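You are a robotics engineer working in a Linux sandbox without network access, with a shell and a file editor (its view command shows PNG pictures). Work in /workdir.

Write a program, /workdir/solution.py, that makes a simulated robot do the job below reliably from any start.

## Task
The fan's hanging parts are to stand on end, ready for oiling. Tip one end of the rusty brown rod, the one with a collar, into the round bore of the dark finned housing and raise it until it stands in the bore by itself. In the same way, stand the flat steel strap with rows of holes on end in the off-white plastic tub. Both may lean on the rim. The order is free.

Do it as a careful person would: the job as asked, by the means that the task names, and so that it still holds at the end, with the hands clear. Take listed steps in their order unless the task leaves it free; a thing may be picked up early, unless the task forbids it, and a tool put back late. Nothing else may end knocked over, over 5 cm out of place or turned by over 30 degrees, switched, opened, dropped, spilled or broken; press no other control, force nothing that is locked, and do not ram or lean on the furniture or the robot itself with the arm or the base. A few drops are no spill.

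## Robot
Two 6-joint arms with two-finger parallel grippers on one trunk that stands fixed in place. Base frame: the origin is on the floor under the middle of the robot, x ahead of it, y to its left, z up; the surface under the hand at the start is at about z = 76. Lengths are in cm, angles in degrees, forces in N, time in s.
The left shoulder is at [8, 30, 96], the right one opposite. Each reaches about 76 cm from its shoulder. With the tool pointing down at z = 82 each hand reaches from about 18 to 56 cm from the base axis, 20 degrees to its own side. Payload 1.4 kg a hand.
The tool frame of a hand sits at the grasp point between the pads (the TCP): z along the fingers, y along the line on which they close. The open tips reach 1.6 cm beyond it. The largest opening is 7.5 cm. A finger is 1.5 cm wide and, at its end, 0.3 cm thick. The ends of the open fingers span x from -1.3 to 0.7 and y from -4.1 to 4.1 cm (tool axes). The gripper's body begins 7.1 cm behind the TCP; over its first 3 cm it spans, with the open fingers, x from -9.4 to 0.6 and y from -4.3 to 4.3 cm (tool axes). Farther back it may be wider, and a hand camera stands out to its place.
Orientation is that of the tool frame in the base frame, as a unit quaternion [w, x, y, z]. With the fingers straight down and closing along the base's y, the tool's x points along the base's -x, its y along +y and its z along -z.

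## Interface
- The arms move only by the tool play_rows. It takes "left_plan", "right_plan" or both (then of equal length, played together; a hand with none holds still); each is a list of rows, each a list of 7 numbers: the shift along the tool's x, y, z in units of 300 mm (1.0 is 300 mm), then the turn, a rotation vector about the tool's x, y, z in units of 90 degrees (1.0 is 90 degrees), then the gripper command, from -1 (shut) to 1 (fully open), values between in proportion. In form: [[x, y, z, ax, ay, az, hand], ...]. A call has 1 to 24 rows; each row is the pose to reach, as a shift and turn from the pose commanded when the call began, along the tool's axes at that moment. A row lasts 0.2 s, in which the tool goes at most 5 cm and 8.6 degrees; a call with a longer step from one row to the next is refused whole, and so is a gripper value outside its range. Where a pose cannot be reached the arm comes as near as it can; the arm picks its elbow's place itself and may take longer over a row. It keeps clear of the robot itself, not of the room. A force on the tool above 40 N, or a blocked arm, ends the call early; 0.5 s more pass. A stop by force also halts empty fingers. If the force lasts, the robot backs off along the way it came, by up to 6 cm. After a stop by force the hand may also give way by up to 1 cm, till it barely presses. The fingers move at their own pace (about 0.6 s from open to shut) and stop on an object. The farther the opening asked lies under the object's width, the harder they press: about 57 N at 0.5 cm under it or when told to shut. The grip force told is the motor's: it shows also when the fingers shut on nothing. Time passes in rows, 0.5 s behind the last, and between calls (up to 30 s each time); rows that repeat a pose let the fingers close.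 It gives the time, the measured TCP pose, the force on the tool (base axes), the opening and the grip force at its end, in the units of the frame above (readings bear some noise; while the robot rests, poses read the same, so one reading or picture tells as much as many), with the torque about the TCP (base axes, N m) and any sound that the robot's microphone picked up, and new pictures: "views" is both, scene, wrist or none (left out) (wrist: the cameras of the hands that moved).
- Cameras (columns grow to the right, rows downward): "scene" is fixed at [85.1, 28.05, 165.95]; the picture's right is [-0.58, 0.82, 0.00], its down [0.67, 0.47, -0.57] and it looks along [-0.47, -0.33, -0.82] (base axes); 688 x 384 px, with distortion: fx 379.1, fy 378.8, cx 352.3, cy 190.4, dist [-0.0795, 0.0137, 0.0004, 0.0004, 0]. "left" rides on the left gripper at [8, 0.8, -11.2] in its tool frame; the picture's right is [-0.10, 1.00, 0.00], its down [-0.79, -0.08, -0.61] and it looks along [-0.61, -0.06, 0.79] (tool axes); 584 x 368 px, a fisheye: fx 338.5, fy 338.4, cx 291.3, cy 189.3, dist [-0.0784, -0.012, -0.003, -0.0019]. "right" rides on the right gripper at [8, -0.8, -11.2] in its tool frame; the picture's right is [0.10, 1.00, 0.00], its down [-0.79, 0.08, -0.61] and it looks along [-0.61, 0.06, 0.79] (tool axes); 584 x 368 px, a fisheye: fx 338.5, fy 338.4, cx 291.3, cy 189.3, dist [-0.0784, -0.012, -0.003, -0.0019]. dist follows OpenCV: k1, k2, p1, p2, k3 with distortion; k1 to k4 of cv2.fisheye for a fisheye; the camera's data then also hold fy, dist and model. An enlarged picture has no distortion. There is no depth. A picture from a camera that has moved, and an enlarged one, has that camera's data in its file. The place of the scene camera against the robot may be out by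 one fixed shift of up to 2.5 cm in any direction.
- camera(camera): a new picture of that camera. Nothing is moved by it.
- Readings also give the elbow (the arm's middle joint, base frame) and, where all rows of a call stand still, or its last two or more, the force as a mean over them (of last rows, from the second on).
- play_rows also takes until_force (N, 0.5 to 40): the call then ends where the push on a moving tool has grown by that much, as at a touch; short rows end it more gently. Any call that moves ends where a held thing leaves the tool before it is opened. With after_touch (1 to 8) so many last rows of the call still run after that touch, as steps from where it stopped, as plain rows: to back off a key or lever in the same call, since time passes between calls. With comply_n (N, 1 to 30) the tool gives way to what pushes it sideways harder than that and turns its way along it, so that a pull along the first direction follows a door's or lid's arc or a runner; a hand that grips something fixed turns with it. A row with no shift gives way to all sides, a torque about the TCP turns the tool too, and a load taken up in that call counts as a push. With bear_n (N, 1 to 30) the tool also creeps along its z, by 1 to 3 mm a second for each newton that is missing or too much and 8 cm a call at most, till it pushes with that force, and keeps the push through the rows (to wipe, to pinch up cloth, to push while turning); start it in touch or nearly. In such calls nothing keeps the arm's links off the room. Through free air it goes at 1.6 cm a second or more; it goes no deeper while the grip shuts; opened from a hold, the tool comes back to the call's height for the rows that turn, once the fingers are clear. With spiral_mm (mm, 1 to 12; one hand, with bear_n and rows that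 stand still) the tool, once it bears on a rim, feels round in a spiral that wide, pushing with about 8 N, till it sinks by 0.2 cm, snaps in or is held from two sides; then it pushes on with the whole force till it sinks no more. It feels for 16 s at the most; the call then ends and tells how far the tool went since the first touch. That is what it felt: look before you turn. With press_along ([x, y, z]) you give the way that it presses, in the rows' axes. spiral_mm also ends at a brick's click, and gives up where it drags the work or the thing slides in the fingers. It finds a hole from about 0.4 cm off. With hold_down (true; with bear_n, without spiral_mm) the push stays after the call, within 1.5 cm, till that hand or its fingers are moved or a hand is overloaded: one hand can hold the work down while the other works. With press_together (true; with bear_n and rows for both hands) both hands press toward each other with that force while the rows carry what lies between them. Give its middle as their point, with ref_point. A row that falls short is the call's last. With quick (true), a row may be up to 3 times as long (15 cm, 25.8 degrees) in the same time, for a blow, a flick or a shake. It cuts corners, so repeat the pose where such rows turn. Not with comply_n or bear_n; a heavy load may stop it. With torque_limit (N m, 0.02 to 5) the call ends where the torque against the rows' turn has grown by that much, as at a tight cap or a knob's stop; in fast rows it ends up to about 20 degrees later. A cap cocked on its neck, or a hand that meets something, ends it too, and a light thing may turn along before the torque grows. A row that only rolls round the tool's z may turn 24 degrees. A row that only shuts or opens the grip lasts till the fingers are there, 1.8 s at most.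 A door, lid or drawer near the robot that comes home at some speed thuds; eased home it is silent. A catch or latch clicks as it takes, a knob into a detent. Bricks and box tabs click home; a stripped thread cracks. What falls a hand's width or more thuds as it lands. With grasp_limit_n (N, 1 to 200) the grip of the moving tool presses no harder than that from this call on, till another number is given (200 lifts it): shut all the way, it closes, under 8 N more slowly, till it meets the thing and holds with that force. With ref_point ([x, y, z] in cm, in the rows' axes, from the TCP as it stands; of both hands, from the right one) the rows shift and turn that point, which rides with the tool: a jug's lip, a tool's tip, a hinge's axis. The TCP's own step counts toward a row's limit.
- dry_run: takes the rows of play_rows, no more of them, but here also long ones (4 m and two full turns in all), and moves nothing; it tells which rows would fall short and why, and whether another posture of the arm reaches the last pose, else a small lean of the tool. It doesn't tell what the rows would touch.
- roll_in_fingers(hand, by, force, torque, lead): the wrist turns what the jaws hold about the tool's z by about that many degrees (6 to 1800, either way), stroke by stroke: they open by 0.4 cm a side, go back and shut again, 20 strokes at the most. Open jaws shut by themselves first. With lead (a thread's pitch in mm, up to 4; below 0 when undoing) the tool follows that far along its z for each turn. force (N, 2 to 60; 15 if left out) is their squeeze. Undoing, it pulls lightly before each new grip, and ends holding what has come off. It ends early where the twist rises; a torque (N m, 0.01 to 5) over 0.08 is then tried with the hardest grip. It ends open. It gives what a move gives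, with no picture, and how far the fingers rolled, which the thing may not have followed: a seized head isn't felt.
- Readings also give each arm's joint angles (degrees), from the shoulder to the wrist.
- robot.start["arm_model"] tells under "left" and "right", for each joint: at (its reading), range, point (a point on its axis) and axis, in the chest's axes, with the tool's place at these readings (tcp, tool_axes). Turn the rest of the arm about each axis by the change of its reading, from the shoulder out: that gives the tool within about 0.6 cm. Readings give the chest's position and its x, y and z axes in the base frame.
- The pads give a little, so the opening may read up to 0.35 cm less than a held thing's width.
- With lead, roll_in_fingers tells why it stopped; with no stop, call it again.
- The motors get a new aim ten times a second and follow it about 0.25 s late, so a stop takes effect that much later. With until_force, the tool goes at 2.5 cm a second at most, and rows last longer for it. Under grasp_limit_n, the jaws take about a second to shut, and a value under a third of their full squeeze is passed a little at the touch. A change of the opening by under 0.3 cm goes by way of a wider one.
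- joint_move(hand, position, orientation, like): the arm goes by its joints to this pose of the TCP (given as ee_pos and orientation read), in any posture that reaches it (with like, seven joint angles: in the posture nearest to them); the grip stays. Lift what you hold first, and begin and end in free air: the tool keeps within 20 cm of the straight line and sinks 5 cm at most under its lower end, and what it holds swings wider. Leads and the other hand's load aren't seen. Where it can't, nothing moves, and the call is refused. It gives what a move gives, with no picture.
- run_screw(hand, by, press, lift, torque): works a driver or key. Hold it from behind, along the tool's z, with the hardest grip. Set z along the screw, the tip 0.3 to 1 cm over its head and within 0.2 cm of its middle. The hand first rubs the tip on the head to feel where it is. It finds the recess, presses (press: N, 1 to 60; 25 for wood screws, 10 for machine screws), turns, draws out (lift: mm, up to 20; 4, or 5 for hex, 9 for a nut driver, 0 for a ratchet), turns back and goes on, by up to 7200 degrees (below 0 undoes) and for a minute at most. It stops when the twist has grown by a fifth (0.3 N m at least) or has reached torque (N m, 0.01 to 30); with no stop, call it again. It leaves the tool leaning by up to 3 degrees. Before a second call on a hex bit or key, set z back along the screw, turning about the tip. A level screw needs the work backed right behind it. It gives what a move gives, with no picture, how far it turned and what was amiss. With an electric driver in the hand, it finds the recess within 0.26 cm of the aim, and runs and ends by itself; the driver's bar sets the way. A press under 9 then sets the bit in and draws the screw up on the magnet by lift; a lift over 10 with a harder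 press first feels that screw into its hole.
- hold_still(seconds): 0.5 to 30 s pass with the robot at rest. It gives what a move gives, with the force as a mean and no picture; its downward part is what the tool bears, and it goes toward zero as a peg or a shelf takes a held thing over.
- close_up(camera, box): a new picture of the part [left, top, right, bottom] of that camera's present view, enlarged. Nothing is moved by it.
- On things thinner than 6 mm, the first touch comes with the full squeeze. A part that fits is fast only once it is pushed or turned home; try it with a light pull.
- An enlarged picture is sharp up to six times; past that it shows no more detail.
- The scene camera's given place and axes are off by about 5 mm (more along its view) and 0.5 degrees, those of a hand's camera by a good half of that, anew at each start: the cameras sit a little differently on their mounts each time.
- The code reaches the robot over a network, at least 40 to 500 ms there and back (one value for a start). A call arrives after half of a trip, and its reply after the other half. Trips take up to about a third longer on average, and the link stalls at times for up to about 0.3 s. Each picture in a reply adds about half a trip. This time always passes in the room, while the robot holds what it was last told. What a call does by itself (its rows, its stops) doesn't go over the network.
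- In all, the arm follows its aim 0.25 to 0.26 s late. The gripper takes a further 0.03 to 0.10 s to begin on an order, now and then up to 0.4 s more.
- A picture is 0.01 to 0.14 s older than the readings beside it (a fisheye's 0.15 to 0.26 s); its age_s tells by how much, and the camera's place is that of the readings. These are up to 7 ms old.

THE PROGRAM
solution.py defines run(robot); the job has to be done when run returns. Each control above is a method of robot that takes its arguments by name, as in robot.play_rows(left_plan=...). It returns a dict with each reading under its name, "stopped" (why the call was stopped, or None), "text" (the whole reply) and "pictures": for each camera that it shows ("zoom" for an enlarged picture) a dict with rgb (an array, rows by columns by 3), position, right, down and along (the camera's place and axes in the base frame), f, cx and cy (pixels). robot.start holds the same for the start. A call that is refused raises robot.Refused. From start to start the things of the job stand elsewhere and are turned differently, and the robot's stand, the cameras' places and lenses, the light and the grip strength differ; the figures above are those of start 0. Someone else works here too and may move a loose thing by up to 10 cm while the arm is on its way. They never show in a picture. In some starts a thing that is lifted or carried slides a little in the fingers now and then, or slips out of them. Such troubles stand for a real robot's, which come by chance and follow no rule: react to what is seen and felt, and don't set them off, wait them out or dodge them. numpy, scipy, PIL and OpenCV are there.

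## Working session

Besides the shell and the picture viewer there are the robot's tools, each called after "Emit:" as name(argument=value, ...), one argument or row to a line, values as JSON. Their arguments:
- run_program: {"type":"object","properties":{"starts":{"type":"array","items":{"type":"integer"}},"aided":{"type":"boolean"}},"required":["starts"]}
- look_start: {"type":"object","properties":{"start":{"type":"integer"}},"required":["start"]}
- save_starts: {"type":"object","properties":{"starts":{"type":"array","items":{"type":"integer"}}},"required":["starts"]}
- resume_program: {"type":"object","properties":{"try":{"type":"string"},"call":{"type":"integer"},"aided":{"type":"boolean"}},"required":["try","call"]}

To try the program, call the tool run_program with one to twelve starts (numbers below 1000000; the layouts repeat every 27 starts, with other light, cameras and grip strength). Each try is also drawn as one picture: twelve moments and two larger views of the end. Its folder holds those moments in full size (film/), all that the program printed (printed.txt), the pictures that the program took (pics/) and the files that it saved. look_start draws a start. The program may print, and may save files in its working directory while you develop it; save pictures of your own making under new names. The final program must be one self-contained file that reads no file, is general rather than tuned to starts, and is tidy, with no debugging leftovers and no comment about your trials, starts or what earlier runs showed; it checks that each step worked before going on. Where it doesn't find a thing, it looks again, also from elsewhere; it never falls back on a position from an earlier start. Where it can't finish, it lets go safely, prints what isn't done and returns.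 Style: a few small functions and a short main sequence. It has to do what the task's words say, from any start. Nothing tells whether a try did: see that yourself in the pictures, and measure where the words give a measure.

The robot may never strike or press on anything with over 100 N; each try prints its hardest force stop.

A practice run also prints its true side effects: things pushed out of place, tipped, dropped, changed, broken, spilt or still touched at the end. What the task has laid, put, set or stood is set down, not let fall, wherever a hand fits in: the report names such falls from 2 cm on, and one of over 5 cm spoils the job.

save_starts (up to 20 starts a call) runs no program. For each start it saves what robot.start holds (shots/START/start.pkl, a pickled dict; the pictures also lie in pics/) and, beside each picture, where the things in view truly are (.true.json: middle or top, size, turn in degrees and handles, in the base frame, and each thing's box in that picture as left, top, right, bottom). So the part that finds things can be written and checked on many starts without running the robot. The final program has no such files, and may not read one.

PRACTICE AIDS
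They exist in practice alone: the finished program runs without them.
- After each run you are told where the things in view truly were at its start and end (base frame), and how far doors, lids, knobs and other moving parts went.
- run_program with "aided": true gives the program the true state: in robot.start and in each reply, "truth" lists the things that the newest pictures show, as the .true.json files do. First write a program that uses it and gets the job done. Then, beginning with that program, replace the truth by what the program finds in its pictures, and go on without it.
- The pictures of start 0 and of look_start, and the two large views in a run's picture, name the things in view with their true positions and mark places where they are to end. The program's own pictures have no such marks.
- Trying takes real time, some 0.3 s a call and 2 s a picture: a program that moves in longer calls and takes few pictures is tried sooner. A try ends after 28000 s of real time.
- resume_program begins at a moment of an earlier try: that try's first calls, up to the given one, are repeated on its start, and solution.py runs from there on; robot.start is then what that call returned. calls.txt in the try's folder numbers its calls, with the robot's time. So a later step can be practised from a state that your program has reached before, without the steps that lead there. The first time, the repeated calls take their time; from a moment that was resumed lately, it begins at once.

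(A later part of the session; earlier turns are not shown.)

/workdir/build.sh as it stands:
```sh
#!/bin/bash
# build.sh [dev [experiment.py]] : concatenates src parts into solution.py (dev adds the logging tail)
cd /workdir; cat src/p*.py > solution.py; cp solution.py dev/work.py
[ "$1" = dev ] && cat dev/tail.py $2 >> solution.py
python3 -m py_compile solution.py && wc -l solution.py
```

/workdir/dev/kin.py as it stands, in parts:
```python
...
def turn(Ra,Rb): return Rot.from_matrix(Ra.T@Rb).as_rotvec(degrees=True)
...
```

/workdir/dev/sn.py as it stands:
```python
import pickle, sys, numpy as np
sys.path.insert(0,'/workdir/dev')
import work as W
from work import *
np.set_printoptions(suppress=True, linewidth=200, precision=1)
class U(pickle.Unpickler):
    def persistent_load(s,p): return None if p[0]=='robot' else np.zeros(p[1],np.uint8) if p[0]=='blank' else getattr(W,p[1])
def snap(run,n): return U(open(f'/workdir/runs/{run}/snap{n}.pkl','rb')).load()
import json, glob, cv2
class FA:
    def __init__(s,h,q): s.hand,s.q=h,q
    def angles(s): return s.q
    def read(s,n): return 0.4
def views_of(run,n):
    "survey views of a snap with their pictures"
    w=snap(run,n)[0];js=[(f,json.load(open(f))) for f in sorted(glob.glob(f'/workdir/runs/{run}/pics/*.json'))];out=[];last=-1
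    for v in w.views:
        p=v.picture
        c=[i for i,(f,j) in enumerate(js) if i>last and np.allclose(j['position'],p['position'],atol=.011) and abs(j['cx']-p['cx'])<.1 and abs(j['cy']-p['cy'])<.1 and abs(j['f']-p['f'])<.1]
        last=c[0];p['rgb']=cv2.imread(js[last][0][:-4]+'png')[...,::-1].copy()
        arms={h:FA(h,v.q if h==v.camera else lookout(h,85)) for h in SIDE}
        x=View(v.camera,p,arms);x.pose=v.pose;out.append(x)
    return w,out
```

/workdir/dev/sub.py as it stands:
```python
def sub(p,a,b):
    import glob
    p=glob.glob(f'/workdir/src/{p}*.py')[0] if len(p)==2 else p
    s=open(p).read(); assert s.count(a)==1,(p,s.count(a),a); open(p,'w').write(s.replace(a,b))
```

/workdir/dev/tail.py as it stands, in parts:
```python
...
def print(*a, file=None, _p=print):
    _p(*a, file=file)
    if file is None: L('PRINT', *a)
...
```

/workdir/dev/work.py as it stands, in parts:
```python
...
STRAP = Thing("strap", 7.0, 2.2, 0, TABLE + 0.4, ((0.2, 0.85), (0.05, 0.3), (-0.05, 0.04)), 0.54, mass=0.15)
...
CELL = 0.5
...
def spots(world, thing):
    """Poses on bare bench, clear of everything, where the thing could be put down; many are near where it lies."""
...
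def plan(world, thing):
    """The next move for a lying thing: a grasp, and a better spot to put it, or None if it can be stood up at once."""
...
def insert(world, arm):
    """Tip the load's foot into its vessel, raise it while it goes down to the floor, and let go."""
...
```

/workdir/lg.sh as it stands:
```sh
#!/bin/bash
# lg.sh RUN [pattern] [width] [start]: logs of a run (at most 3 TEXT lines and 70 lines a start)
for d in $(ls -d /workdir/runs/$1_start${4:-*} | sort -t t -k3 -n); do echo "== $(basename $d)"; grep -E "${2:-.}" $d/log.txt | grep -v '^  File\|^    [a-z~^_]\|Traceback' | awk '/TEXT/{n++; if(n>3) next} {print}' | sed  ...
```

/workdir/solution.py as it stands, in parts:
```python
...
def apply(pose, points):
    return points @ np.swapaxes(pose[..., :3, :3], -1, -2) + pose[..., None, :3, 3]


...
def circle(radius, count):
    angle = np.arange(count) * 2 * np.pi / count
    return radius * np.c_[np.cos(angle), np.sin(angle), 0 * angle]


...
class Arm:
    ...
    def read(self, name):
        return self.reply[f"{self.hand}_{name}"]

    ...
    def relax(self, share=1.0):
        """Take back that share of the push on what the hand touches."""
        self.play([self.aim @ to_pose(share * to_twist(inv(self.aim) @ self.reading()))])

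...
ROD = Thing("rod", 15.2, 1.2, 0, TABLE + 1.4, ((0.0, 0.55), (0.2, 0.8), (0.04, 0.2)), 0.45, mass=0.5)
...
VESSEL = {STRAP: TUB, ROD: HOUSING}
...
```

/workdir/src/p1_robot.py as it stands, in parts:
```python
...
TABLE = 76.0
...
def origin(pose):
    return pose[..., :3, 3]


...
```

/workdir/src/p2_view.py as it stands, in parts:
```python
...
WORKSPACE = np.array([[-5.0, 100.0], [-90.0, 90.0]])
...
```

```bash
cd /workdir; grep -n -i -B7 -A4 "block" runs/055_start150/calls.txt | cut -c1-260; head -3 runs/055_start150/calls.txt | cut -c1-300; awk 'length>140' src/*.py
```

```text
1 2.0 s play_rows
2 4.1 s play_rows
3 8.8 s play_rows
        rims = [apply(self.places[vessel], circle(vessel.half_width + vessel.wall, 16)) for vessel in VESSEL.values() if vessel in self.places]
```

View /workdir/runs/055_start150/film.png

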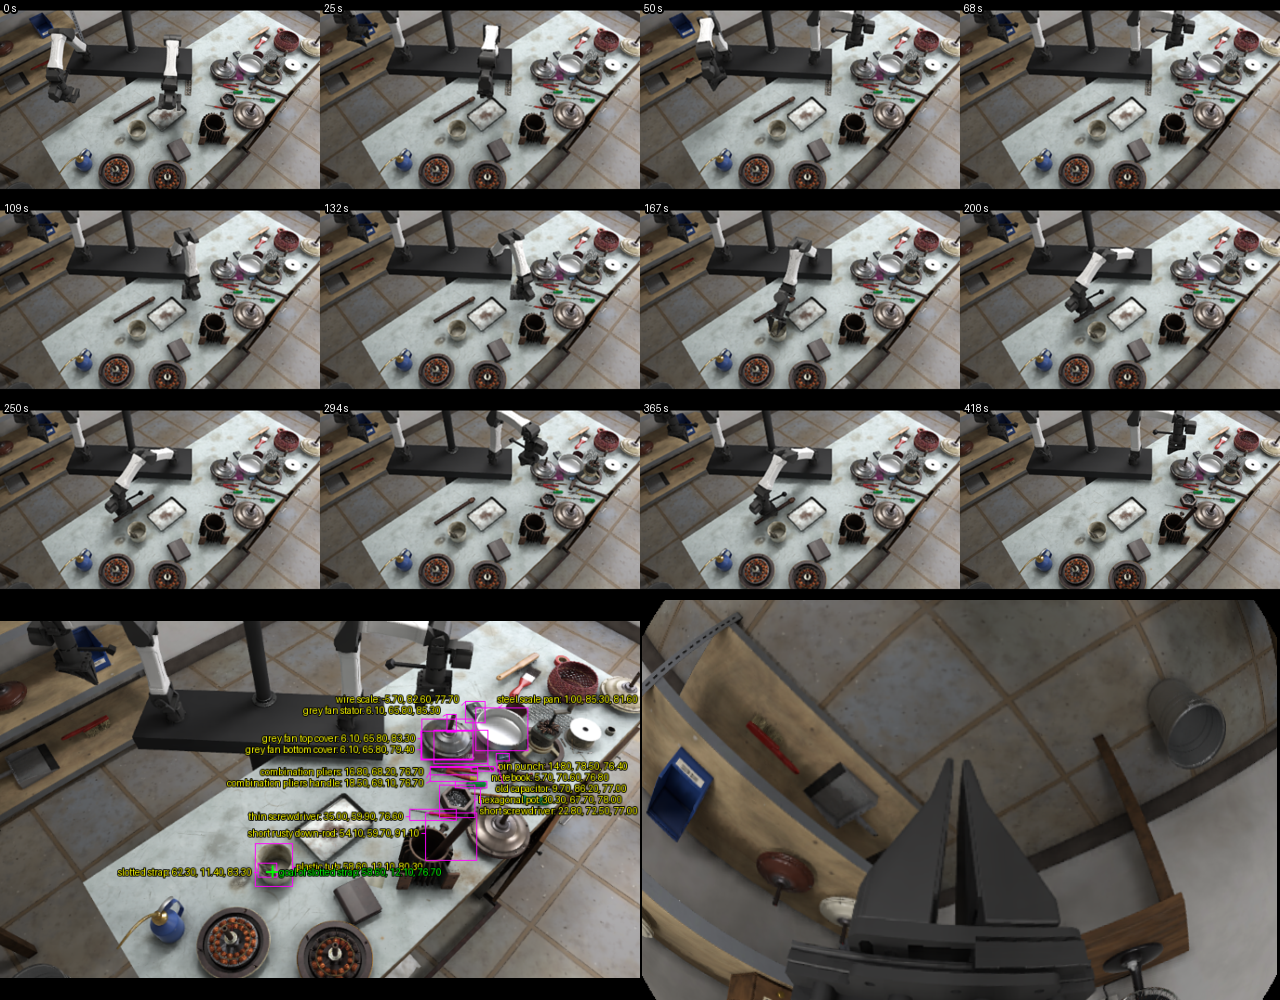

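```bash
cd /workdir/dev; python3 - <<'E'
from sub import sub
sub('p4','''        rims = [apply(self.places[vessel], circle(vessel.half_width + vessel.wall, 16)) for vessel in VESSEL.values() if vessel in self.places]
''','''        vessels = [vessel for vessel in VESSEL.values() if vessel in self.places]
        rims = [apply(self.places[vessel], circle(vessel.half_width + vessel.wall, 16)) for vessel in vessels]
''')
sub('p6','''    arm.relax(1 - 12 / max(arm.read("contact_force")[2], 12))
''','''    bearing = 7 if thing is ROD else 12
    arm.relax(1 - bearing / max(arm.read("contact_force")[2], bearing))
''')
E
cd ..; cp -r src dev/src_v10; ./build.sh dev
```

```text
1517 solution.py
```

Emit:
run_program(
  starts=[154,150,157,158,159,160,161,162],
)

```text
start 154: the program ran to its end; ended at 427 s after 229 calls; force stops 0; side effects: none; picture: runs/056_start154/film.png
truly, at the start (base frame, cm): short rusty down-rod middle [36.0, 6.1, 77.5], turned 149.0 degrees; bore of the finned housing top [78.1, 37.8, 75.9], turned 135.0 degrees; slotted strap middle [62.2, 31.9, 76.2], turned 132.0 degrees; plastic tub middle [77.5, -8.9, 80.3], turned 153.0 degrees; grey fan top cover middle [30.8, 48.1, 83.3], turned 175.0 degrees; grey fan stator middle [30.8, 48.1, 85.3], turned 175.0 degrees; grey fan bottom cover middle [30.8, 48.1, 79.4], turned 175.0 degrees; combination pliers handle middle [43.3, 51.4, 76.7], turned to 0.0 degrees (shut 0.0, open 32.0); combination pliers middle [41.5, 50.5, 76.7], turned -99.0 degrees; notebook middle [30.5, 53.0, 76.8], turned 95.0 degrees; hexagonal pot middle [55.0, 50.1, 78.0], turned 141.0 degrees; thin screwdriver middle [59.7, 42.2, 76.6], turned -98.0 degrees; short screwdriver middle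 [47.6, 54.9, 77.0], turned -83.0 degrees; pin punch middle [39.6, 60.8, 76.4], turned -92.0 degrees; parts tray middle [67.2, 10.6, 77.2], turned 135.0 degrees; old capacitor middle [34.5, 68.5, 77.0], turned 107.0 degrees
truly, at the end (base frame, cm): short rusty down-rod middle [74.2, 36.5, 91.1], turned -178.0 degrees; slotted strap middle [76.9, -9.0, 81.6], turned 90.0 degrees; plastic tub middle [78.3, -9.0, 80.3], turned 154.0 degrees; grey fan top cover middle [30.8, 48.1, 83.3], turned 175.0 degrees; wire scale middle [19.0, 65.0, 77.7], turned 115.0 degrees; grey fan stator middle [30.8, 48.1, 85.3], turned 175.0 degrees; steel scale pan middle [25.7, 67.6, 81.6], turned 135.0 degrees; grey fan bottom cover middle [30.8, 48.1, 79.4], turned 175.0 degrees; fan canopy middle [14.3, 75.5, 78.5], turned 135.0 degrees; notebook middle [30.5, 53.0, 76.8], turned 95.0 degrees; bunch of burnt copper wire middle [29.2, 79.2, 87.9], turned -135.0 degrees; bunch of burnt copper wire middle [26.5, 81.8, 87.9], turned 135.0 degrees; winder crank middle [29.2, 82.1, 86.7], turned to 0.0 degrees (shut 0.0, open 360.0); bunch of burnt copper wire middle [31.9, 81.8, 87.9], turned -45.0 degrees; old capacitor middle [34.5, 68.5, 77.0], turned 107.0 degrees; pin punch middle [39.6, 60.8, 76.4], turned -92.0 degrees
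truly, parts that move: combination pliers handle turns from 0 (shut) to 32 (open) degrees: 0 at the start, 0 to 0 on the way, 0 at the end; tare key slides from 0 (shut) to 2 (open) mm: -0 at the start, -0 to -0 on the way, -0 at the end; turn counter turns from 0 (shut) to 360 (open) degrees: 0 at the start, 0 to 0 on the way, 0 at the end; winder crank turns from 0 (shut) to 360 (open) degrees: 0 at the start, 0 to 0 on the way, 0 at the end
Done: the strap in the tub.
Done: the rod in the housing.

start 150: the program ran to its end; ended at 425 s after 247 calls; force stops 0; side effects: none; picture: runs/056_start150/film.png
truly, at the start (base frame, cm): short rusty down-rod middle [40.9, 7.6, 77.5], turned -50.0 degrees; bore of the finned housing top [53.4, 55.5, 75.9], turned 135.0 degrees; slotted strap middle [19.9, 41.6, 76.2], turned 88.0 degrees; plastic tub middle [57.5, 12.0, 80.3], turned 110.0 degrees; parts tray middle [42.4, 28.3, 77.2], turned 135.0 degrees; slot insulating paper middle [57.4, 41.6, 76.0]; leather wallet middle [66.5, 36.4, 77.4], turned 121.0 degrees; finned motor housing middle [54.9, 57.0, 82.7], turned 135.0 degrees; thin screwdriver middle [35.0, 59.9, 76.6], turned -98.0 degrees; hexagonal pot middle [30.3, 67.7, 78.0], turned 141.0 degrees; oil can middle [81.0, -16.6, 85.3], turned 155.0 degrees; burnt fan stator middle [83.4, 31.1, 83.7], turned 155.0 degrees; burnt fan bottom cover middle [83.4, 31.1, 77.8], turned 155.0 degrees
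truly, at the end (base frame, cm): short rusty down-rod middle [54.1, 59.7, 91.1], turned 96.0 degrees; bore of the finned housing top [53.4, 55.5, 75.9], turned 135.0 degrees; slotted strap middle [62.3, 11.3, 83.2], turned 79.0 degrees; plastic tub middle [58.5, 12.1, 80.3], turned 108.0 degrees; grey fan top cover middle [6.1, 65.8, 83.3], turned 175.0 degrees; grey fan stator middle [6.1, 65.8, 85.3], turned 175.0 degrees; grey fan bottom cover middle [6.1, 65.8, 79.4], turned 175.0 degrees; combination pliers middle [16.8, 68.2, 76.7], turned -99.0 degrees; notebook middle [5.7, 70.6, 76.8], turned 95.0 degrees; combination pliers handle middle [18.5, 69.1, 76.7], turned to 0.0 degrees (shut 0.0, open 32.0); hexagonal pot middle [30.3, 67.7, 78.0], turned 141.0 degrees; short screwdriver middle [22.8, 72.5, 77.0], turned -83.0 degrees; pin punch middle [14.8, 78.5, 76.4], turned -92.0 degrees; thin screwdriver middle [35.0, 59.9, 76.6], turned -98.0 degrees; steel scale pan middle [1.0, 85.3, 81.6], turned 135.0 degrees; wire scale middle [-5.7, 82.6, 77.7], turned 115.0 degrees
truly, parts that move: combination pliers handle turns from 0 (shut) to 32 (open) degrees: 0 at the start, 0 to 0 on the way, 0 at the end
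stopped in row 2 (left hand): the arm was blocked; the commanded pose is now the measured one
Done: the strap in the tub.
Done: the rod in the housing.

start 157: the program ran to its end; ended at 251 s after 161 calls; force stops 0; side effects: none; picture: runs/056_start157/film.png
truly, at the start (base frame, cm): short rusty down-rod middle [28.7, 6.2, 77.5], turned -59.0 degrees; bore of the finned housing top [49.9, 59.0, 75.9], turned 135.0 degrees; slotted strap middle [25.2, 41.4, 76.2], turned 139.0 degrees; plastic tub middle [49.6, 12.7, 80.3], turned 123.0 degrees; parts tray middle [38.9, 31.8, 77.2], turned 135.0 degrees; slot insulating paper middle [53.9, 45.1, 76.0]; leather wallet middle [63.0, 40.0, 77.4], turned 121.0 degrees; finned motor housing middle [51.4, 60.6, 82.7], turned 135.0 degrees; thin screwdriver middle [31.5, 63.4, 76.6], turned -98.0 degrees; oil can middle [77.5, -13.1, 85.3], turned 155.0 degrees; burnt fan stator middle [79.9, 34.6, 83.7], turned 155.0 degrees; burnt fan bottom cover middle [79.9, 34.6, 77.8], turned 155.0 degrees; hexagonal pot middle [26.7, 71.3, 78.0], turned 141.0 degrees
truly, at the end (base frame, cm): short rusty down-rod middle [46.0, 57.9, 91.2], turned 173.0 degrees; slotted strap middle [54.7, 12.3, 83.3], turned 80.0 degrees; plastic tub middle [50.7, 12.9, 80.3], turned 118.0 degrees; grey fan top cover middle [2.5, 69.3, 83.3], turned 175.0 degrees; grey fan stator middle [2.5, 69.3, 85.3], turned 175.0 degrees; grey fan bottom cover middle [2.5, 69.3, 79.4], turned 175.0 degrees; combination pliers middle [13.2, 71.7, 76.7], turned -99.0 degrees; combination pliers handle middle [15.0, 72.6, 76.7], turned to 0.0 degrees (shut 0.0, open 32.0); notebook middle [2.2, 74.2, 76.8], turned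 95.0 degrees; hexagonal pot middle [26.7, 71.3, 78.0], turned 141.0 degrees; thin screwdriver middle [31.5, 63.4, 76.6], turned -98.0 degrees; short screwdriver middle [19.3, 76.1, 77.0], turned -83.0 degrees; pin punch middle [11.3, 82.0, 76.4], turned -92.0 degrees
truly, parts that move: combination pliers handle turns from 0 (shut) to 32 (open) degrees: 0 at the start, 0 to 0 on the way, 0 at the end
Done: the strap in the tub.
Done: the rod in the housing.

start 158: the program ran to its end; ended at 401 s after 242 calls; force stops 0; side effects: none; picture: runs/056_start158/film.png
truly, at the start (base frame, cm): short rusty down-rod middle [22.0, 11.8, 77.5], turned -92.0 degrees; slotted strap middle [16.8, 50.9, 76.2], turned 153.0 degrees; plastic tub middle [55.6, 8.6, 80.3], turned 11.0 degrees; parts tray middle [42.4, 28.3, 77.2], turned 135.0 degrees; slot insulating paper middle [57.4, 41.6, 76.0]; leather wallet middle [66.5, 36.4, 77.4], turned 121.0 degrees; finned motor housing middle [54.9, 57.0, 82.7], turned 135.0 degrees; thin screwdriver middle [35.0, 59.9, 76.6], turned -98.0 degrees; hexagonal pot middle [30.3, 67.7, 78.0], turned 141.0 degrees; oil can middle [81.0, -16.6, 85.3], turned 155.0 degrees; burnt fan stator middle [83.4, 31.1, 83.7], turned 155.0 degrees; burnt fan bottom cover middle [83.4, 31.1, 77.8], turned 155.0 degrees
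truly, at the end (base frame, cm): short rusty down-rod middle [54.0, 51.4, 91.2], turned -99.0 degrees; bore of the finned housing top [53.4, 55.5, 75.9], turned 135.0 degrees; slotted strap middle [60.1, 8.1, 83.3], turned 81.0 degrees; plastic tub middle [56.2, 8.6, 80.3], turned 9.0 degrees; grey fan top cover middle [6.1, 65.8, 83.3], turned 175.0 degrees; grey fan stator middle [6.1, 65.8, 85.3], turned 175.0 degrees; grey fan bottom cover middle [6.1, 65.8, 79.4], turned 175.0 degrees; notebook middle [5.7, 70.6, 76.8], turned 95.0 degrees; combination pliers middle [16.8, 68.2, 76.7], turned -99.0 degrees; combination pliers handle middle [18.5, 69.1, 76.7], turned to 0.0 degrees (shut 0.0, open 32.0); hexagonal pot middle [30.3, 67.7, 78.0], turned 141.0 degrees; short screwdriver middle [22.8, 72.5, 77.0], turned -83.0 degrees; pin punch middle [14.8, 78.5, 76.4], turned -92.0 degrees; steel scale pan middle [1.0, 85.3, 81.6], turned 135.0 degrees; thin screwdriver middle [35.0, 59.9, 76.6], turned -98.0 degrees; wire scale middle [-5.7, 82.6, 77.7], turned 115.0 degrees
truly, parts that move: combination pliers handle turns from 0 (shut) to 32 (open) degrees: 0 at the start, 0 to 0 on the way, 0 at the end; tare key slides from 0 (shut) to 2 (open) mm: -0 at the start, -0 to -0 on the way, -0 at the end
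Done: the strap in the tub.
Done: the rod in the housing.

start 159: the program ran to its end; ended at 599 s after 349 calls; force stops 0; side effects: none; picture: runs/056_start159/film.png
truly, at the start (base frame, cm): short rusty down-rod middle [45.1, -6.9, 77.5], turned -101.0 degrees; bore of the finned housing top [78.1, 30.8, 75.9], turned 135.0 degrees; slotted strap middle [55.4, 12.7, 76.2], turned 136.0 degrees; plastic tub middle [80.5, -14.1, 80.3], turned -25.0 degrees; grey fan top cover middle [30.8, 41.0, 83.3], turned 175.0 degrees; grey fan stator middle [30.8, 41.0, 85.3], turned 175.0 degrees; grey fan bottom cover middle [30.8, 41.0, 79.4], turned 175.0 degrees; combination pliers middle [41.5, 43.4, 76.7], turned -99.0 degrees; combination pliers handle middle [43.3, 44.3, 76.7], turned to 0.0 degrees (shut 0.0, open 32.0); notebook middle [30.5, 45.9, 76.8], turned 95.0 degrees; hexagonal pot middle [55.0, 43.0, 78.0], turned 141.0 degrees; short screwdriver middle [47.6, 47.8, 77.0], turned -83.0 degrees; thin screwdriver middle [59.7, 35.1, 76.6], turned -98.0 degrees; pin punch middle [39.6, 53.7, 76.4], turned -92.0 degrees; old capacitor middle [34.5, 61.4, 77.0], turned 107.0 degrees; steel scale pan middle [25.7, 60.5, 81.6], turned 135.0 degrees
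truly, at the end (base frame, cm): short rusty down-rod middle [75.6, 27.3, 91.1], turned -126.0 degrees; slotted strap middle [76.2, -15.0, 83.3], turned -79.0 degrees; plastic tub middle [80.1, -14.3, 80.3], turned -24.0 degrees; tare key middle [10.3, 53.8, 78.1], slid to -0.0 (shut 0.0, open 0.2); wire scale middle [19.0, 57.9, 77.7], turned 115.0 degrees; steel scale pan middle [25.7, 60.5, 81.6], turned 135.0 degrees; fan canopy middle [14.3, 68.4, 78.5], turned 135.0 degrees; grey fan top cover middle [30.8, 41.0, 83.3], turned 175.0 degrees; bunch of burnt copper wire middle [29.2, 72.1, 87.9], turned -135.0 degrees; bunch of burnt copper wire middle [26.5, 74.7, 87.9], turned 135.0 degrees; grey fan stator middle [30.8, 41.0, 85.3], turned 175.0 degrees; grey fan bottom cover middle [30.8, 41.0, 79.4], turned 175.0 degrees; notebook middle [30.5, 45.9, 76.8], turned 95.0 degrees; winder crank middle [29.2, 75.0, 86.7], turned to 0.0 degrees (shut 0.0, open 360.0); bunch of burnt copper wire middle [31.9, 74.7, 87.9], turned -45.0 degrees; old capacitor middle [34.5, 61.4, 77.0], turned 107.0 degrees
truly, parts that move: combination pliers handle turns from 0 (shut) to 32 (open) degrees: 0 at the start, 0 to 0 on the way, 0 at the end; tare key slides from 0 (shut) to 2 (open) mm: -0 at the start, -0 to -0 on the way, -0 at the end; turn counter turns from 0 (shut) to 360 (open) degrees: 0 at the start, 0 to 0 on the way, 0 at the end; winder crank turns from 0 (shut) to 360 (open) degrees: 0 at the start, 0 to 0 on the way, 0 at the end
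no way is seen to take the strap to the tub
no way is seen to take the strap to the tub
no way is seen to take the strap to the tub
Done: the strap in the tub.
Done: the rod in the housing.

start 160: the program ran to its end; ended at 355 s after 190 calls; force stops 0; side effects: none; picture: runs/056_start160/film.png
truly, at the start (base frame, cm): short rusty down-rod middle [31.4, -9.6, 77.5], turned -83.0 degrees; bore of the finned housing top [77.0, 11.5, 75.9], turned 90.0 degrees; slotted strap middle [49.4, 27.8, 76.2], turned 36.0 degrees; plastic tub middle [44.8, -22.4, 80.3], turned 153.0 degrees; grey fan top cover middle [50.8, 52.2, 83.3], turned 130.0 degrees; grey fan stator middle [50.8, 52.2, 85.3], turned 130.0 degrees; rewound fan stator middle [60.0, -45.0, 83.7], turned 160.0 degrees; grey fan bottom cover middle [50.8, 52.2, 79.4], turned 130.0 degrees; rewound fan bottom cover middle [60.0, -45.0, 77.8], turned 160.0 degrees; oil can middle [45.5, -59.0, 85.3], turned 110.0 degrees; combination pliers handle middle [62.0, 45.7, 76.7], turned to 0.0 degrees (shut 0.0, open 32.0); combination pliers middle [60.1, 46.4, 76.7], turned -144.0 degrees; notebook middle [54.0, 55.9, 76.8], turned 50.0 degrees; thin screwdriver middle [67.1, 27.6, 76.6], turned -143.0 degrees; hexagonal pot middle [69.3, 36.5, 78.0], turned 96.0 degrees; parts tray middle [50.0, 0.0, 77.2], turned 90.0 degrees
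truly, at the end (base frame, cm): short rusty down-rod middle [72.9, 12.4, 91.2], turned 173.0 degrees; bore of the finned housing top [77.0, 11.5, 75.9], turned 90.0 degrees; slotted strap middle [47.6, -26.1, 83.2], turned 34.0 degrees; plastic tub middle [45.3, -22.7, 80.3], turned 150.0 degrees; oil can middle [45.5, -59.0, 85.3], turned 110.0 degrees
truly, parts that move: combination pliers handle turns from 0 (shut) to 32 (open) degrees: 0 at the start, 0 to 0 on the way, 0 at the end; tare key slides from 0 (shut) to 2 (open) mm: -0 at the start, -0 to -0 on the way, -0 at the end
Done: the strap in the tub.
Done: the rod in the housing.

start 161: the program ran to its end; ended at 299 s after 171 calls; force stops 0; side effects: none; picture: runs/056_start161/film.png
truly, at the start (base frame, cm): short rusty down-rod middle [25.4, -13.3, 77.5], turned 53.0 degrees; slotted strap middle [41.6, -16.3, 76.2], turned 131.0 degrees; plastic tub middle [15.3, -62.4, 80.3], turned 57.0 degrees; parts tray middle [28.3, -42.4, 77.2], turned 45.0 degrees; thin screwdriver middle [59.9, -35.0, 76.6], turned 172.0 degrees; finned motor housing middle [57.0, -54.9, 82.7], turned 45.0 degrees; hexagonal pot middle [67.7, -30.3, 78.0], turned 51.0 degrees; slot insulating paper middle [41.6, -57.4, 76.0]; combination pliers handle middle [69.1, -18.5, 76.7], turned to 0.0 degrees (shut 0.0, open 32.0); combination pliers middle [68.2, -16.8, 76.7], turned 171.0 degrees; grey fan top cover middle [65.8, -6.1, 83.3], turned 85.0 degrees; grey fan stator middle [65.8, -6.1, 85.3], turned 85.0 degrees; grey fan bottom cover middle [65.8, -6.1, 79.4], turned 85.0 degrees; short screwdriver middle [72.5, -22.8, 77.0], turned -173.0 degrees; leather wallet middle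 [36.4, -66.5, 77.4], turned 31.0 degrees; notebook middle [70.6, -5.7, 76.8], turned 5.0 degrees
truly, at the end (base frame, cm): short rusty down-rod middle [54.6, -57.2, 89.9], turned -103.0 degrees; bore of the finned housing top [55.5, -53.4, 75.9], turned 45.0 degrees; slotted strap middle [19.3, -64.8, 83.3], turned 57.0 degrees; plastic tub middle [15.9, -62.6, 80.3], turned 54.0 degrees; parts tray middle [28.3, -42.4, 77.2], turned 45.0 degrees; rewound fan stator middle [3.5, -81.3, 83.7], turned 115.0 degrees; rewound fan bottom cover middle [3.5, -81.3, 77.8], turned 115.0 degrees; leather wallet middle [36.4, -66.5, 77.4], turned 31.0 degrees; oil can middle [-16.6, -81.0, 85.3], turned 65.0 degrees; slot insulating paper middle [41.6, -57.4, 76.0]
truly, parts that move: combination pliers handle turns from 0 (shut) to 32 (open) degrees: 0 at the start, 0 to 0 on the way, 0 at the end; tare key slides from 0 (shut) to 2 (open) mm: -0 at the start, -0 to -0 on the way, -0 at the end
Done: the strap in the tub.
Done: the rod in the housing.

start 162: the program ran to its end; ended at 933 s after 531 calls; force stops 0; side effects: none; picture: runs/056_start162/film.png
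truly, at the start (base frame, cm): short rusty down-rod middle [19.7, -5.8, 77.5], turned -103.0 degrees; bore of the finned housing top [77.0, 1.5, 75.9], turned 90.0 degrees; slotted strap middle [40.5, 18.0, 76.2], turned 23.0 degrees; plastic tub middle [50.7, -31.4, 80.3], turned -108.0 degrees; grey fan top cover middle [50.8, 42.2, 83.3], turned 130.0 degrees; grey fan stator middle [50.8, 42.2, 85.3], turned 130.0 degrees; grey fan bottom cover middle [50.8, 42.2, 79.4], turned 130.0 degrees; notebook middle [54.0, 45.9, 76.8], turned 50.0 degrees; combination pliers middle [60.1, 36.4, 76.7], turned -144.0 degrees; parts tray middle [50.0, -10.0, 77.2], turned 90.0 degrees; combination pliers handle middle [62.0, 35.7, 76.7], turned to 0.0 degrees (shut 0.0, open 32.0); hexagonal pot middle [69.3, 26.5, 78.0], turned 96.0 degrees; short screwdriver middle [67.4, 35.2, 77.0], turned -128.0 degrees; pin punch middle [66.0, 45.0, 76.4], turned -137.0 degrees; rewound fan stator middle [60.0, -55.0, 83.7], turned 160.0 degrees; thin screwdriver middle [67.1, 17.6, 76.6], turned -143.0 degrees
truly, at the end (base frame, cm): short rusty down-rod middle [73.5, 4.0, 90.9], turned 148.0 degrees; bore of the finned housing top [77.0, 1.5, 75.9], turned 90.0 degrees; slotted strap middle [50.4, -30.8, 81.6], turned -149.0 degrees; plastic tub middle [51.0, -31.9, 80.3], turned -109.0 degrees; oil can middle [45.5, -69.0, 85.3], turned 110.0 degrees
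truly, parts that move: combination pliers handle turns from 0 (shut) to 32 (open) degrees: 0 at the start, 0 to 0 on the way, 0 at the end; tare key slides from 0 (shut) to 2 (open) mm: -0 at the start, -0 to -0 on the way, -0 at the end
stopped in row 11 (left hand): the held thing left the tool; the commanded pose is now the measured one
stopped in row 10 (left hand): the held thing left the tool; the commanded pose is now the measured one
stopped in row 24 (right hand): the held thing left the tool; the commanded pose is now the measured one
stopped in row 6 (left hand): the held thing left the tool; the commanded pose is now the measured one
the left hand does not hold the rod
stopped in row 1 (left hand): the held thing left the tool; the commanded pose is now the measured one
Done: the strap in the tub.
Done: the rod in the housing.
```

```bash
cd /workdir; ./lg.sh 056 'PLAN|PRINT|STOPPED|HOVER|Error|TEXT|slid|nudged|SURVEY|   tub|   strap|   housing' 190 159; grep -B12 -A3 STOPPED runs/056_start150/log.txt | cut -c1-220;  ./lg.sh 056 'PLAN|PRINT|STOPPED|HOVER|Error|TEXT|slid|nudged|grip|lifted|swung|fallen' 170 162
```

```text
== 056_start159
36 SURVEY (19s) rss 320 errors {'left': array([-0.9, 0.3, 0.3, -1.8, 2. , -2.9]), 'right': array([1.7, -0.1, -0.7, -2.2, -2. , 2.8])}
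36 tub [81.6 -13.5 84.7] hd 0 tilt -0 
36 housing [78.7 31.4 89.5] hd 0 tilt -0 
36 strap [56.3 13.2 76.4] hd 46 tilt -0 
36 PRINT no way is seen to take the strap to the tub
69 SURVEY (19s) rss 410 errors {'left': array([-0.8, 0.2, 0.4, -1.9, 1.6, -3.1]), 'right': array([1.5, -0.4, -0.4, -2.2, -1.9, 3. ])}
69 tub [81.7 -13.6 84.7] hd 0 tilt -0 
69 housing [78.8 31.4 89.5] hd 0 tilt -0 
69 strap [56.3 13.1 76.4] hd 46 tilt -0 
69 PLAN rod take 0.0 r turn180 off1 side-0 pitch-10 RELAY -> [40.3 3.4 77.4] hd 83 tilt -0 (4s)
109 PLAN rod take 0.0 l turn0 off3 side-0 pitch0 STAND (1s)
144 HOVER face-179 lean45 tilt9/9 cost 0.4 l w 2.21 g 56 F [-10.3 -0.6 -5.1] lag [0.6 -0. -5.9] q4 7.0/6.3
166 PRINT no way is seen to take the strap to the tub
199 SURVEY (14s) rss 448 errors {'left': array([-0.7, 0.4, 0.1, -1.7, 2. , -3.1]), 'right': array([1.7, -0. , -0.9, -2.1, -2.1, 2.9])}
199 housing [78.9 31.5 89.5] hd 0 tilt -0 
199 tub [81.7 -13.5 84.7] hd 0 tilt -0 
199 strap [56.3 13.1 76.4] hd 46 tilt -0 
199 PRINT no way is seen to take the strap to the tub
232 SURVEY (14s) rss 448 errors {'left': array([-0.8, 0.2, 0.3, -1.9, 1.7, -3.1]), 'right': array([1.6, -0.1, -0.7, -2.1, -1.9, 3. ])}
232 housing [78.9 31.5 89.5] hd 0 tilt -0 
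232 tub [81.7 -13.5 84.7] hd 0 tilt -0 
232 strap [56.3 13.1 76.4] hd 47 tilt -0 
232 PLAN strap take 1.1 PUSH l turn0 off5.7 side-0 pitch0 SLIDE -> [56.3 18.1 76.4] hd 47 tilt -0 (3s)
257 slid 2.2/0.6/2 1.9/0.8/3 1.7/1.1/5 1.7/1.6/8 1.7/1.6/5 1.7/1.7/5 1.7/1.6/9 1.7/1.6/11 8.7/-1.0/5 [56.3 18.1 76.4] hd 47 tilt -0 
257 PLAN strap take 0.6 l turn180 off3.5 side-0 pitch-20 RELAY -> [39.7 8.6 76.4] hd -14 tilt -0 (4s)
294 PLAN strap take 0.1 r turn0 off4.7 side-0 pitch22 STAND (1s)
325 HOVER face-168 lean0 tilt24/10 cost 1.0 r w 4.33 g 59 F [-5.5 -0.1 -0.7] lag [-0.6 0. -2.2] q4 3.0/2.1
349 PRINT Done: the strap in the tub.
349 PRINT Done: the rod in the housing.
108   186s PLAN rod take 0.0 l turn0 off3 side-0 pitch0 STAND (1s)
112   195s   look rod 0.88 moved 0.4 [39.5  8.6 77.4] hd 132 tilt -0 matches 196 
116   201s   look rod 0.81 moved 0.3 [39.6  8.6 77.4] hd 131 tilt -0 matches 116 
125   214s   trace 3.6/0.6/1 2.9/0.5/2 2.5/0.6/6 2.0/0.6/4 1.7/0.8/7 1.7/1.3/8 1.6/1.8/7
125   214s   sink -> 0.0 l w 5.38 g 0 F [ 2.7 -1.3  6.8] lag [ 0.5 -0.3  1.8] 
127   218s   grip l w 2.33 g 57 F [ 0.6 -0.6  7. ] lag [ 0.5 -0.3  1.8]
129   220s   swung rod -2.3
129   220s   lifted l w 2.33 g 58 F [ 0.9 -0.5 -6.5] lag [ 0.1 -0.1 -2.3] q4 -2.9/-1.5 | load [39.6  8.6 82.5] hd 131 tilt -2 
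133   234s   look housing 0.55 moved 0.3 [50.9 56.7 89.5] hd 0 tilt -0  
134   234s   swung rod -4.0
134   234s   HOVER face-170 lean270 tilt9/9 cost 0.8 l w 2.33 g 57 F [ 0.4 -0.1 -1.7] lag [ 0.2  0.1 -3.9] q4 6.3/5.4
135   236s   before sink l w 2.33 g 57 F [ 1.8  0.9 -2.3] lag [ 0.1  0.1 -4.1] q4 5.9/5.4 | load [ 50.4  59.1 109.4] hd -79 tilt 81 
136   237s STOPPED play_rows stopped in row 2 (left hand): the arm was blocked; the commanded pose  [(2.33, 57.4), (0.34, 0.0)] []
137   238s PRINT stopped in row 2 (left hand): the arm was blocked; the commanded pose is now the measured one
139   240s   swung rod -0.3
139   240s   lifted l w 2.33 g 58 F [-1.4 -0.7 -8.1] lag [ 0.5  0.4 -5.6] q4 4.4/5.1 | load [ 50.2  58.7 110.7] hd -107 tilt 75 
== 056_start162
37 PLAN strap take 0.9 l turn0 off4.7 side-0 pitch22 STAND (1s)
55 grip l w 4.32 g 56 F [-1.6 0.2 6.5] lag [0.4 -0.1 1.1]
57 swung strap -2.0
57 lifted l w 4.32 g 57 F [-1.2 0.9 -4.3] lag [-0.6 0.2 -0.9] q4 -0.2/0.4 | load [40.2 17.4 82.9] hd -67 tilt 1 
62 swung strap 1.1
62 HOVER face126 lean0 tilt24/10 cost 1.0 l w 4.32 g 56 F [-3.3 4.7 -0.8] lag [-0. 0.4 -2.2] q4 3.7/2.1
83 PLAN rod take 3.4 r turn180 off7 side-18 pitch0 SLIDE -> [26.8 -4.8 77.4] hd 82 tilt -0 (2s)
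103 grip r w 2.30 g 56 F [0.6 -0.1 4.5] lag [0.5 0.2 1. ]
112 slid 2.3/1.3/6 2.3/1.8/9 1.9/0.7/4 2.0/0.3/7 2.0/0.1/6 2.0/-0.2/4 2.4/-0.1/3 2.3/-0.1/9 9.1/-0.8/3 [26.8 -4.8 77.4] hd 82 tilt -0 
112 PLAN rod take 0.0 l turn0 off3 side-0 pitch0 STAND (1s)
135 grip l w 2.20 g 57 F [-0.1 -1. 6.4] lag [-0.1 -0.4 1.6]
137 swung rod -2.5
137 lifted l w 2.20 g 57 F [0. -1.4 -7.7] lag [-0.1 -0.2 -2.3] q4 -3.1/-1.6 | load [26.3 -7.2 82.3] hd 81 tilt -1 
138 STOPPED play_rows stopped in row 11 (left hand): the held thing left the tool; the comma [(0.0, 43.5), (5.41, 0.0)] []
139 PRINT stopped in row 11 (left hand): the held thing left the tool
176 PLAN rod take 0.5 l turn0 off3 side-0 pitch0 STAND (1s)
195 grip l w 2.26 g 57 F [-1.5 -0.2 5. ] lag [-0. -0.3 1.6]
197 swung rod -2.3
197 lifted l w 2.20 g 57 F [0.2 0.4 -5.7] lag [-0.2 -0.2 -2.3] q4 -2.8/-1.7 | load [31.1 -6. 82.3] hd 91 tilt -1 
198 STOPPED play_rows stopped in row 10 (left hand): the held thing left the tool; the comma [(0.01, 41.6), (0.4, 0.0)] []
199 PRINT stopped in row 10 (left hand): the held thing left the tool
236 PLAN rod take 0.7 r turn0 off3 side-0 pitch12 STAND (1s)
257 grip r w 2.22 g 57 F [-0.6 -3.8 7.9] lag [0.1 0. 0.9]
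259 swung rod 0.5
259 lifted r w 2.19 g 57 F [0.4 0.2 -7.5] lag [-1.3 -1.1 -2.1] q4 -0.2/0.6 | load [33.6 -7.3 83.2] hd 94 tilt 4 
260 STOPPED play_rows stopped in row 24 (right hand): the held thing left the tool; the comm [(0.36, 0.0), (0.0, 41.6)] []
261 PRINT stopped in row 24 (right hand): the held thing left the tool
300 PLAN rod take 0.0 l turn0 off-6 side-0 pitch-22 RELAY -> [41.3 21.4 77.4] hd 119 tilt -0 (2s)
319 grip l w 2.19 g 54 F [-2.4 1.9 6.9] lag [0.2 0. 1.8]
320 STOPPED play_rows stopped in row 6 (left hand): the held thing left the tool; the comman [(0.0, 43.9), (0.32, 0.1)] []
321 PRINT stopped in row 6 (left hand): the held thing left the tool
358 PLAN rod take 3.3 l turn0 off-1.5 side-0 pitch-22 RELAY -> [41.4 11.7 77.4] hd 60 tilt -0 (2s)
381 grip l w 2.18 g 53 F [-4.3 1.8 4.6] lag [0.6 -0.1 1.9]
382 TEXT heard: thud
382 PRINT the left hand does not hold the rod
383 STOPPED play_rows stopped in row 1 (left hand): the held thing left the tool; the comman [(0.0, 43.3), (0.32, 0.1)] []
384 PRINT stopped in row 1 (left hand): the held thing left the tool
421 PLAN rod take 1.0 l turn0 off-1.5 side-0 pitch-22 RELAY -> [41.4 11.7 77.4] hd 60 tilt -0 (2s)
446 grip l w 2.20 g 57 F [-5.6 3.1 5.5] lag [0.3 -0. 2. ]
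448 swung rod -3.5
448 lifted l w 2.20 g 57 F [-8.8 3.2 -6. ] lag [-0.9 0.6 -1.8] q4 0.1/1.1 | load [55.4 5.3 82.3] hd 119 tilt -3 
466 PLAN rod take 0.0 l turn0 off1 side-0 pitch12 STAND (1s)
485 grip l w 2.18 g 53 F [-0.9 -2.7 8.1] lag [-0. -0.4 1.6]
487 swung rod -3.3
487 lifted l w 2.18 g 53 F [-0.6 -0.9 -7.8] lag [-1.1 0.1 -1.9] q4 -1.2/-0.7 | load [40.7 12.1 82.6] hd 60 tilt 1 
496 swung rod 6.6
505 swung rod 4.5
505 HOVER face158 lean0 tilt22/9 cost 1.5 l w 2.21 g 52 F [0.8 -1. -1.4] lag [0.7 0.1 -6.1] q4 8.0/6.4
531 PRINT Done: the strap in the tub.
531 PRINT Done: the rod in the housing.
```

```bash
cd /workdir; cat > dev/slips.py <<'E'
import glob,re,collections
rows=[]
for f in sorted(glob.glob('/workdir/runs/0[3-9]*_start*/log.txt')):
    run=f.split('/')[-2]; cur=None; plan=None; rr=[]
    for l in open(f):
        m=re.search(r'PLAN (\w+) take \S+ (PUSH )?(\w) turn(\d+) off(\S+) side(\S+) pitch(\S+) (\w+)',l)
        if m: plan=m.groups(); cur=None
        m=re.search(r'^ *(\d+) +(\d+)s +grip (\w) w (\S+) g (\d+) F \[(.*?)\] lag \[(.*?)\]',l)
        if m and plan:
            cur=dict(run=run,th=plan[0],turn=plan[3],off=plan[4],side=plan[5],pitch=plan[6],kind=plan[7],w=float(m[4]),g=int(m[5]),lag=float(m[7].split()[2]),t=int(m[2]),slip=None); rr.append(cur)
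        if cur and cur['slip'] is None and ('left the tool' in l or 'does not hold' in l): cur['slip']=int(re.search(r'(\d+)s',l)[1])-cur['t']
    rows+=rr
    if any(r['slip'] is not None for r in rr): print(run,' '.join(f"{r['th'][0]}{r['kind'][:2].lower()}:{r['w']:.2f}/p{r['pitch']}"+(f"!{r['slip']}s" if r['slip'] is not None else '') for r in rr))
for th in('rod','strap'):
    c=collections.defaultdict(lambda:[0,0])
    for r in rows:
        if r['th']==th and r['kind']!='SLIDE': k=round(r['w']/0.04)*0.04; c[k][0]+=1; c[k][1]+=r['slip'] is not None
    print(th,[(round(k,2),v) for k,v in sorted(c.items())])
    c=collections.defaultdict(lambda:[0,0])
    for r in rows:
        if r['th']==th and r['kind']!='SLIDE': k=int(r['pitch']); c[k][0]+=1; c[k][1]+=r['slip'] is not None
    print(th,'pitch',sorted(c.items()))
E
python3 dev/slips.py
cat > /tmp/a.py <<'E'
import sys; sys.path.insert(0,'/workdir/dev')
from sn import *
ims=[]
for n in (36,69,199,232):
    w=snap('056_start159',n)[0]
    s=spots(w,STRAP); print(n,len(s))
    im=np.stack([np.clip(w.free*30,0,255),np.clip((w.ceiling-TABLE)*14,0,255),(w.off_bench<1)*90],-1).astype(np.uint8)
    for p in origin(s): 
        i=((p[:2]-WORKSPACE[:,0])/CELL).astype(int); im[i[0],i[1]]=255
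    ims.append(im)
cv2.imwrite('/tmp/free.png',cv2.resize(np.vstack([np.hstack(ims[:2]),np.hstack(ims[2:])]),None,fx=1.6,fy=1.6))
E
python3 /tmp/a.py
```

```text
032_start3 ssl:4.31/p12 sst:4.35/p12 rst:2.35/p0!11s
032_start4 sst:4.33/p12!6s rst:2.34/p12!3s sre:4.33/p0 sst:4.36/p12 rst:2.22/p12
033_start11 ssl:4.38/p12 sst:4.34/p0!8s rsl:2.34/p12 sst:4.32/p0 rst:2.19/p12
033_start9 rre:2.34/p0 rst:2.25/p12!4s rst:2.27/p12 sst:4.33/p-10!3s sre:4.31/p-10!5s
034_start12 sst:4.33/p0 rre:2.23/p0!2s rre:2.35/p0 rst:2.26/p0
034_start24 rre:2.35/p-10 rst:2.27/p0 sre:4.36/p12!3s sre:4.34/p12!3s sre:4.29/p-20!6s sre:4.30/p-10!14s sst:4.33/p22
035_start13 sre:4.33/p0 sst:4.34/p30!5s rst:2.33/p12!3s sst:4.35/p30 rst:2.29/p12!4s rst:2.26/p12!16s
035_start15 ssl:4.30/p12 sst:4.35/p12 rst:2.36/p0!2s rst:2.27/p0
039_start8 sre:4.32/p0!3s rre:2.36/p-10 rst:2.26/p12 sre:4.29/p-10 sst:4.33/p22!4s rst:2.23/p0 sst:4.33/p22
041_start21 sst:4.32/p-10!3s rst:2.36/p12 sst:4.32/p-10 rst:2.25/p24!2s rst:2.28/p24
041_start25 sst:4.33/p0 rre:2.36/p0!2s rst:2.25/p-10
042_start47 sre:4.31/p-20!3s rsl:2.37/p12 rre:2.23/p0 rst:2.28/p12 sre:4.29/p-10 sst:4.34/p12!3s sst:4.36/p12
044_start104 rre:2.35/p12!2s rre:2.31/p-22!17s rst:2.26/p12
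044_start25 sst:4.35/p0!8s rst:2.35/p-10 sst:4.36/p22
044_start8 sre:4.31/p0!9s rre:2.35/p-10 rst:2.26/p12 sre:4.32/p0!3s sre:4.32/p0 sst:4.32/p22
045_start104 rre:2.20/p-10 rst:2.27/p12!2s rst:2.27/p0 ssl:4.31/p12 sst:4.31/p0!2s sst:4.31/p0
046_start104 ssl:4.34/p12 sst:4.31/p0!3s rre:2.19/p-10 rst:2.27/p12!2s sst:4.33/p0!3s rst:2.21/p12!3s sst:4.33/p0 rst:2.24/p12
047_start18 sst:4.34/p12 rsl:2.15/p12 rst:2.24/p12!2s rst:2.28/p12
047_start24 sre:4.31/p-10!8s rre:2.36/p-10 rst:2.20/p0 sre:4.29/p0 sst:4.31/p22!3s sst:4.34/p22!11s sre:4.31/p-20!3s sre:4.33/p-20 sst:4.36/p22
048_start109 sst:4.36/p0!8s rsl:2.34/p24 rst:2.19/p24!2s sre:4.30/p-20!6s rst:2.23/p24!2s sre:4.34/p-10 sst:4.35/p12 rre:2.24/p0!2s rre:2.29/p0 rst:2.18/p12
048_start126 sst:4.32/p12!3s sst:4.34/p12 rsl:2.30/p0 rst:2.26/p12!7s rst:2.38/p12!4s rst:2.36/p12
052_start12 sst:4.32/p0!3s rre:2.22/p12 rst:2.28/p0 sst:4.32/p0
053_start136 sst:4.33/p0 rsl:2.91/p0 rst:2.22/p24!3s rst:2.22/p24
053_start137 sst:4.34/p22!2s rsl:2.34/p12 rst:2.23/p0 sst:4.33/p22
053_start143 sre:4.31/p0 sst:4.35/p22!3s rre:2.33/p0 rst:2.29/p0 sst:4.33/p22
056_start162 sst:4.32/p22 rsl:2.30/p0 rst:2.20/p0!6s rst:2.26/p0!6s rst:2.22/p12!8s rre:2.19/p-22!3s rre:2.18/p-22!2s rre:2.20/p-22 rst:2.18/p12
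rod [(2.16, [3, 1]), (2.2, [16, 4]), (2.24, [45, 11]), (2.28, [30, 3]), (2.32, [13, 3]), (2.36, [26, 5]), (2.4, [1, 0])]
rod pitch [(-22, [5, 3]), (-10, [15, 0]), (0, [46, 7]), (12, [62, 13]), (24, [6, 4])]
strap [(4.28, [5, 1]), (4.32, [95, 25]), (4.36, [19, 4]), (4.4, [1, 0])]
strap pitch [(-20, [11, 4]), (-10, [14, 5]), (0, [45, 10]), (12, [22, 5]), (22, [26, 5]), (30, [2, 1])]
36 420
69 420
199 420
232 420
```

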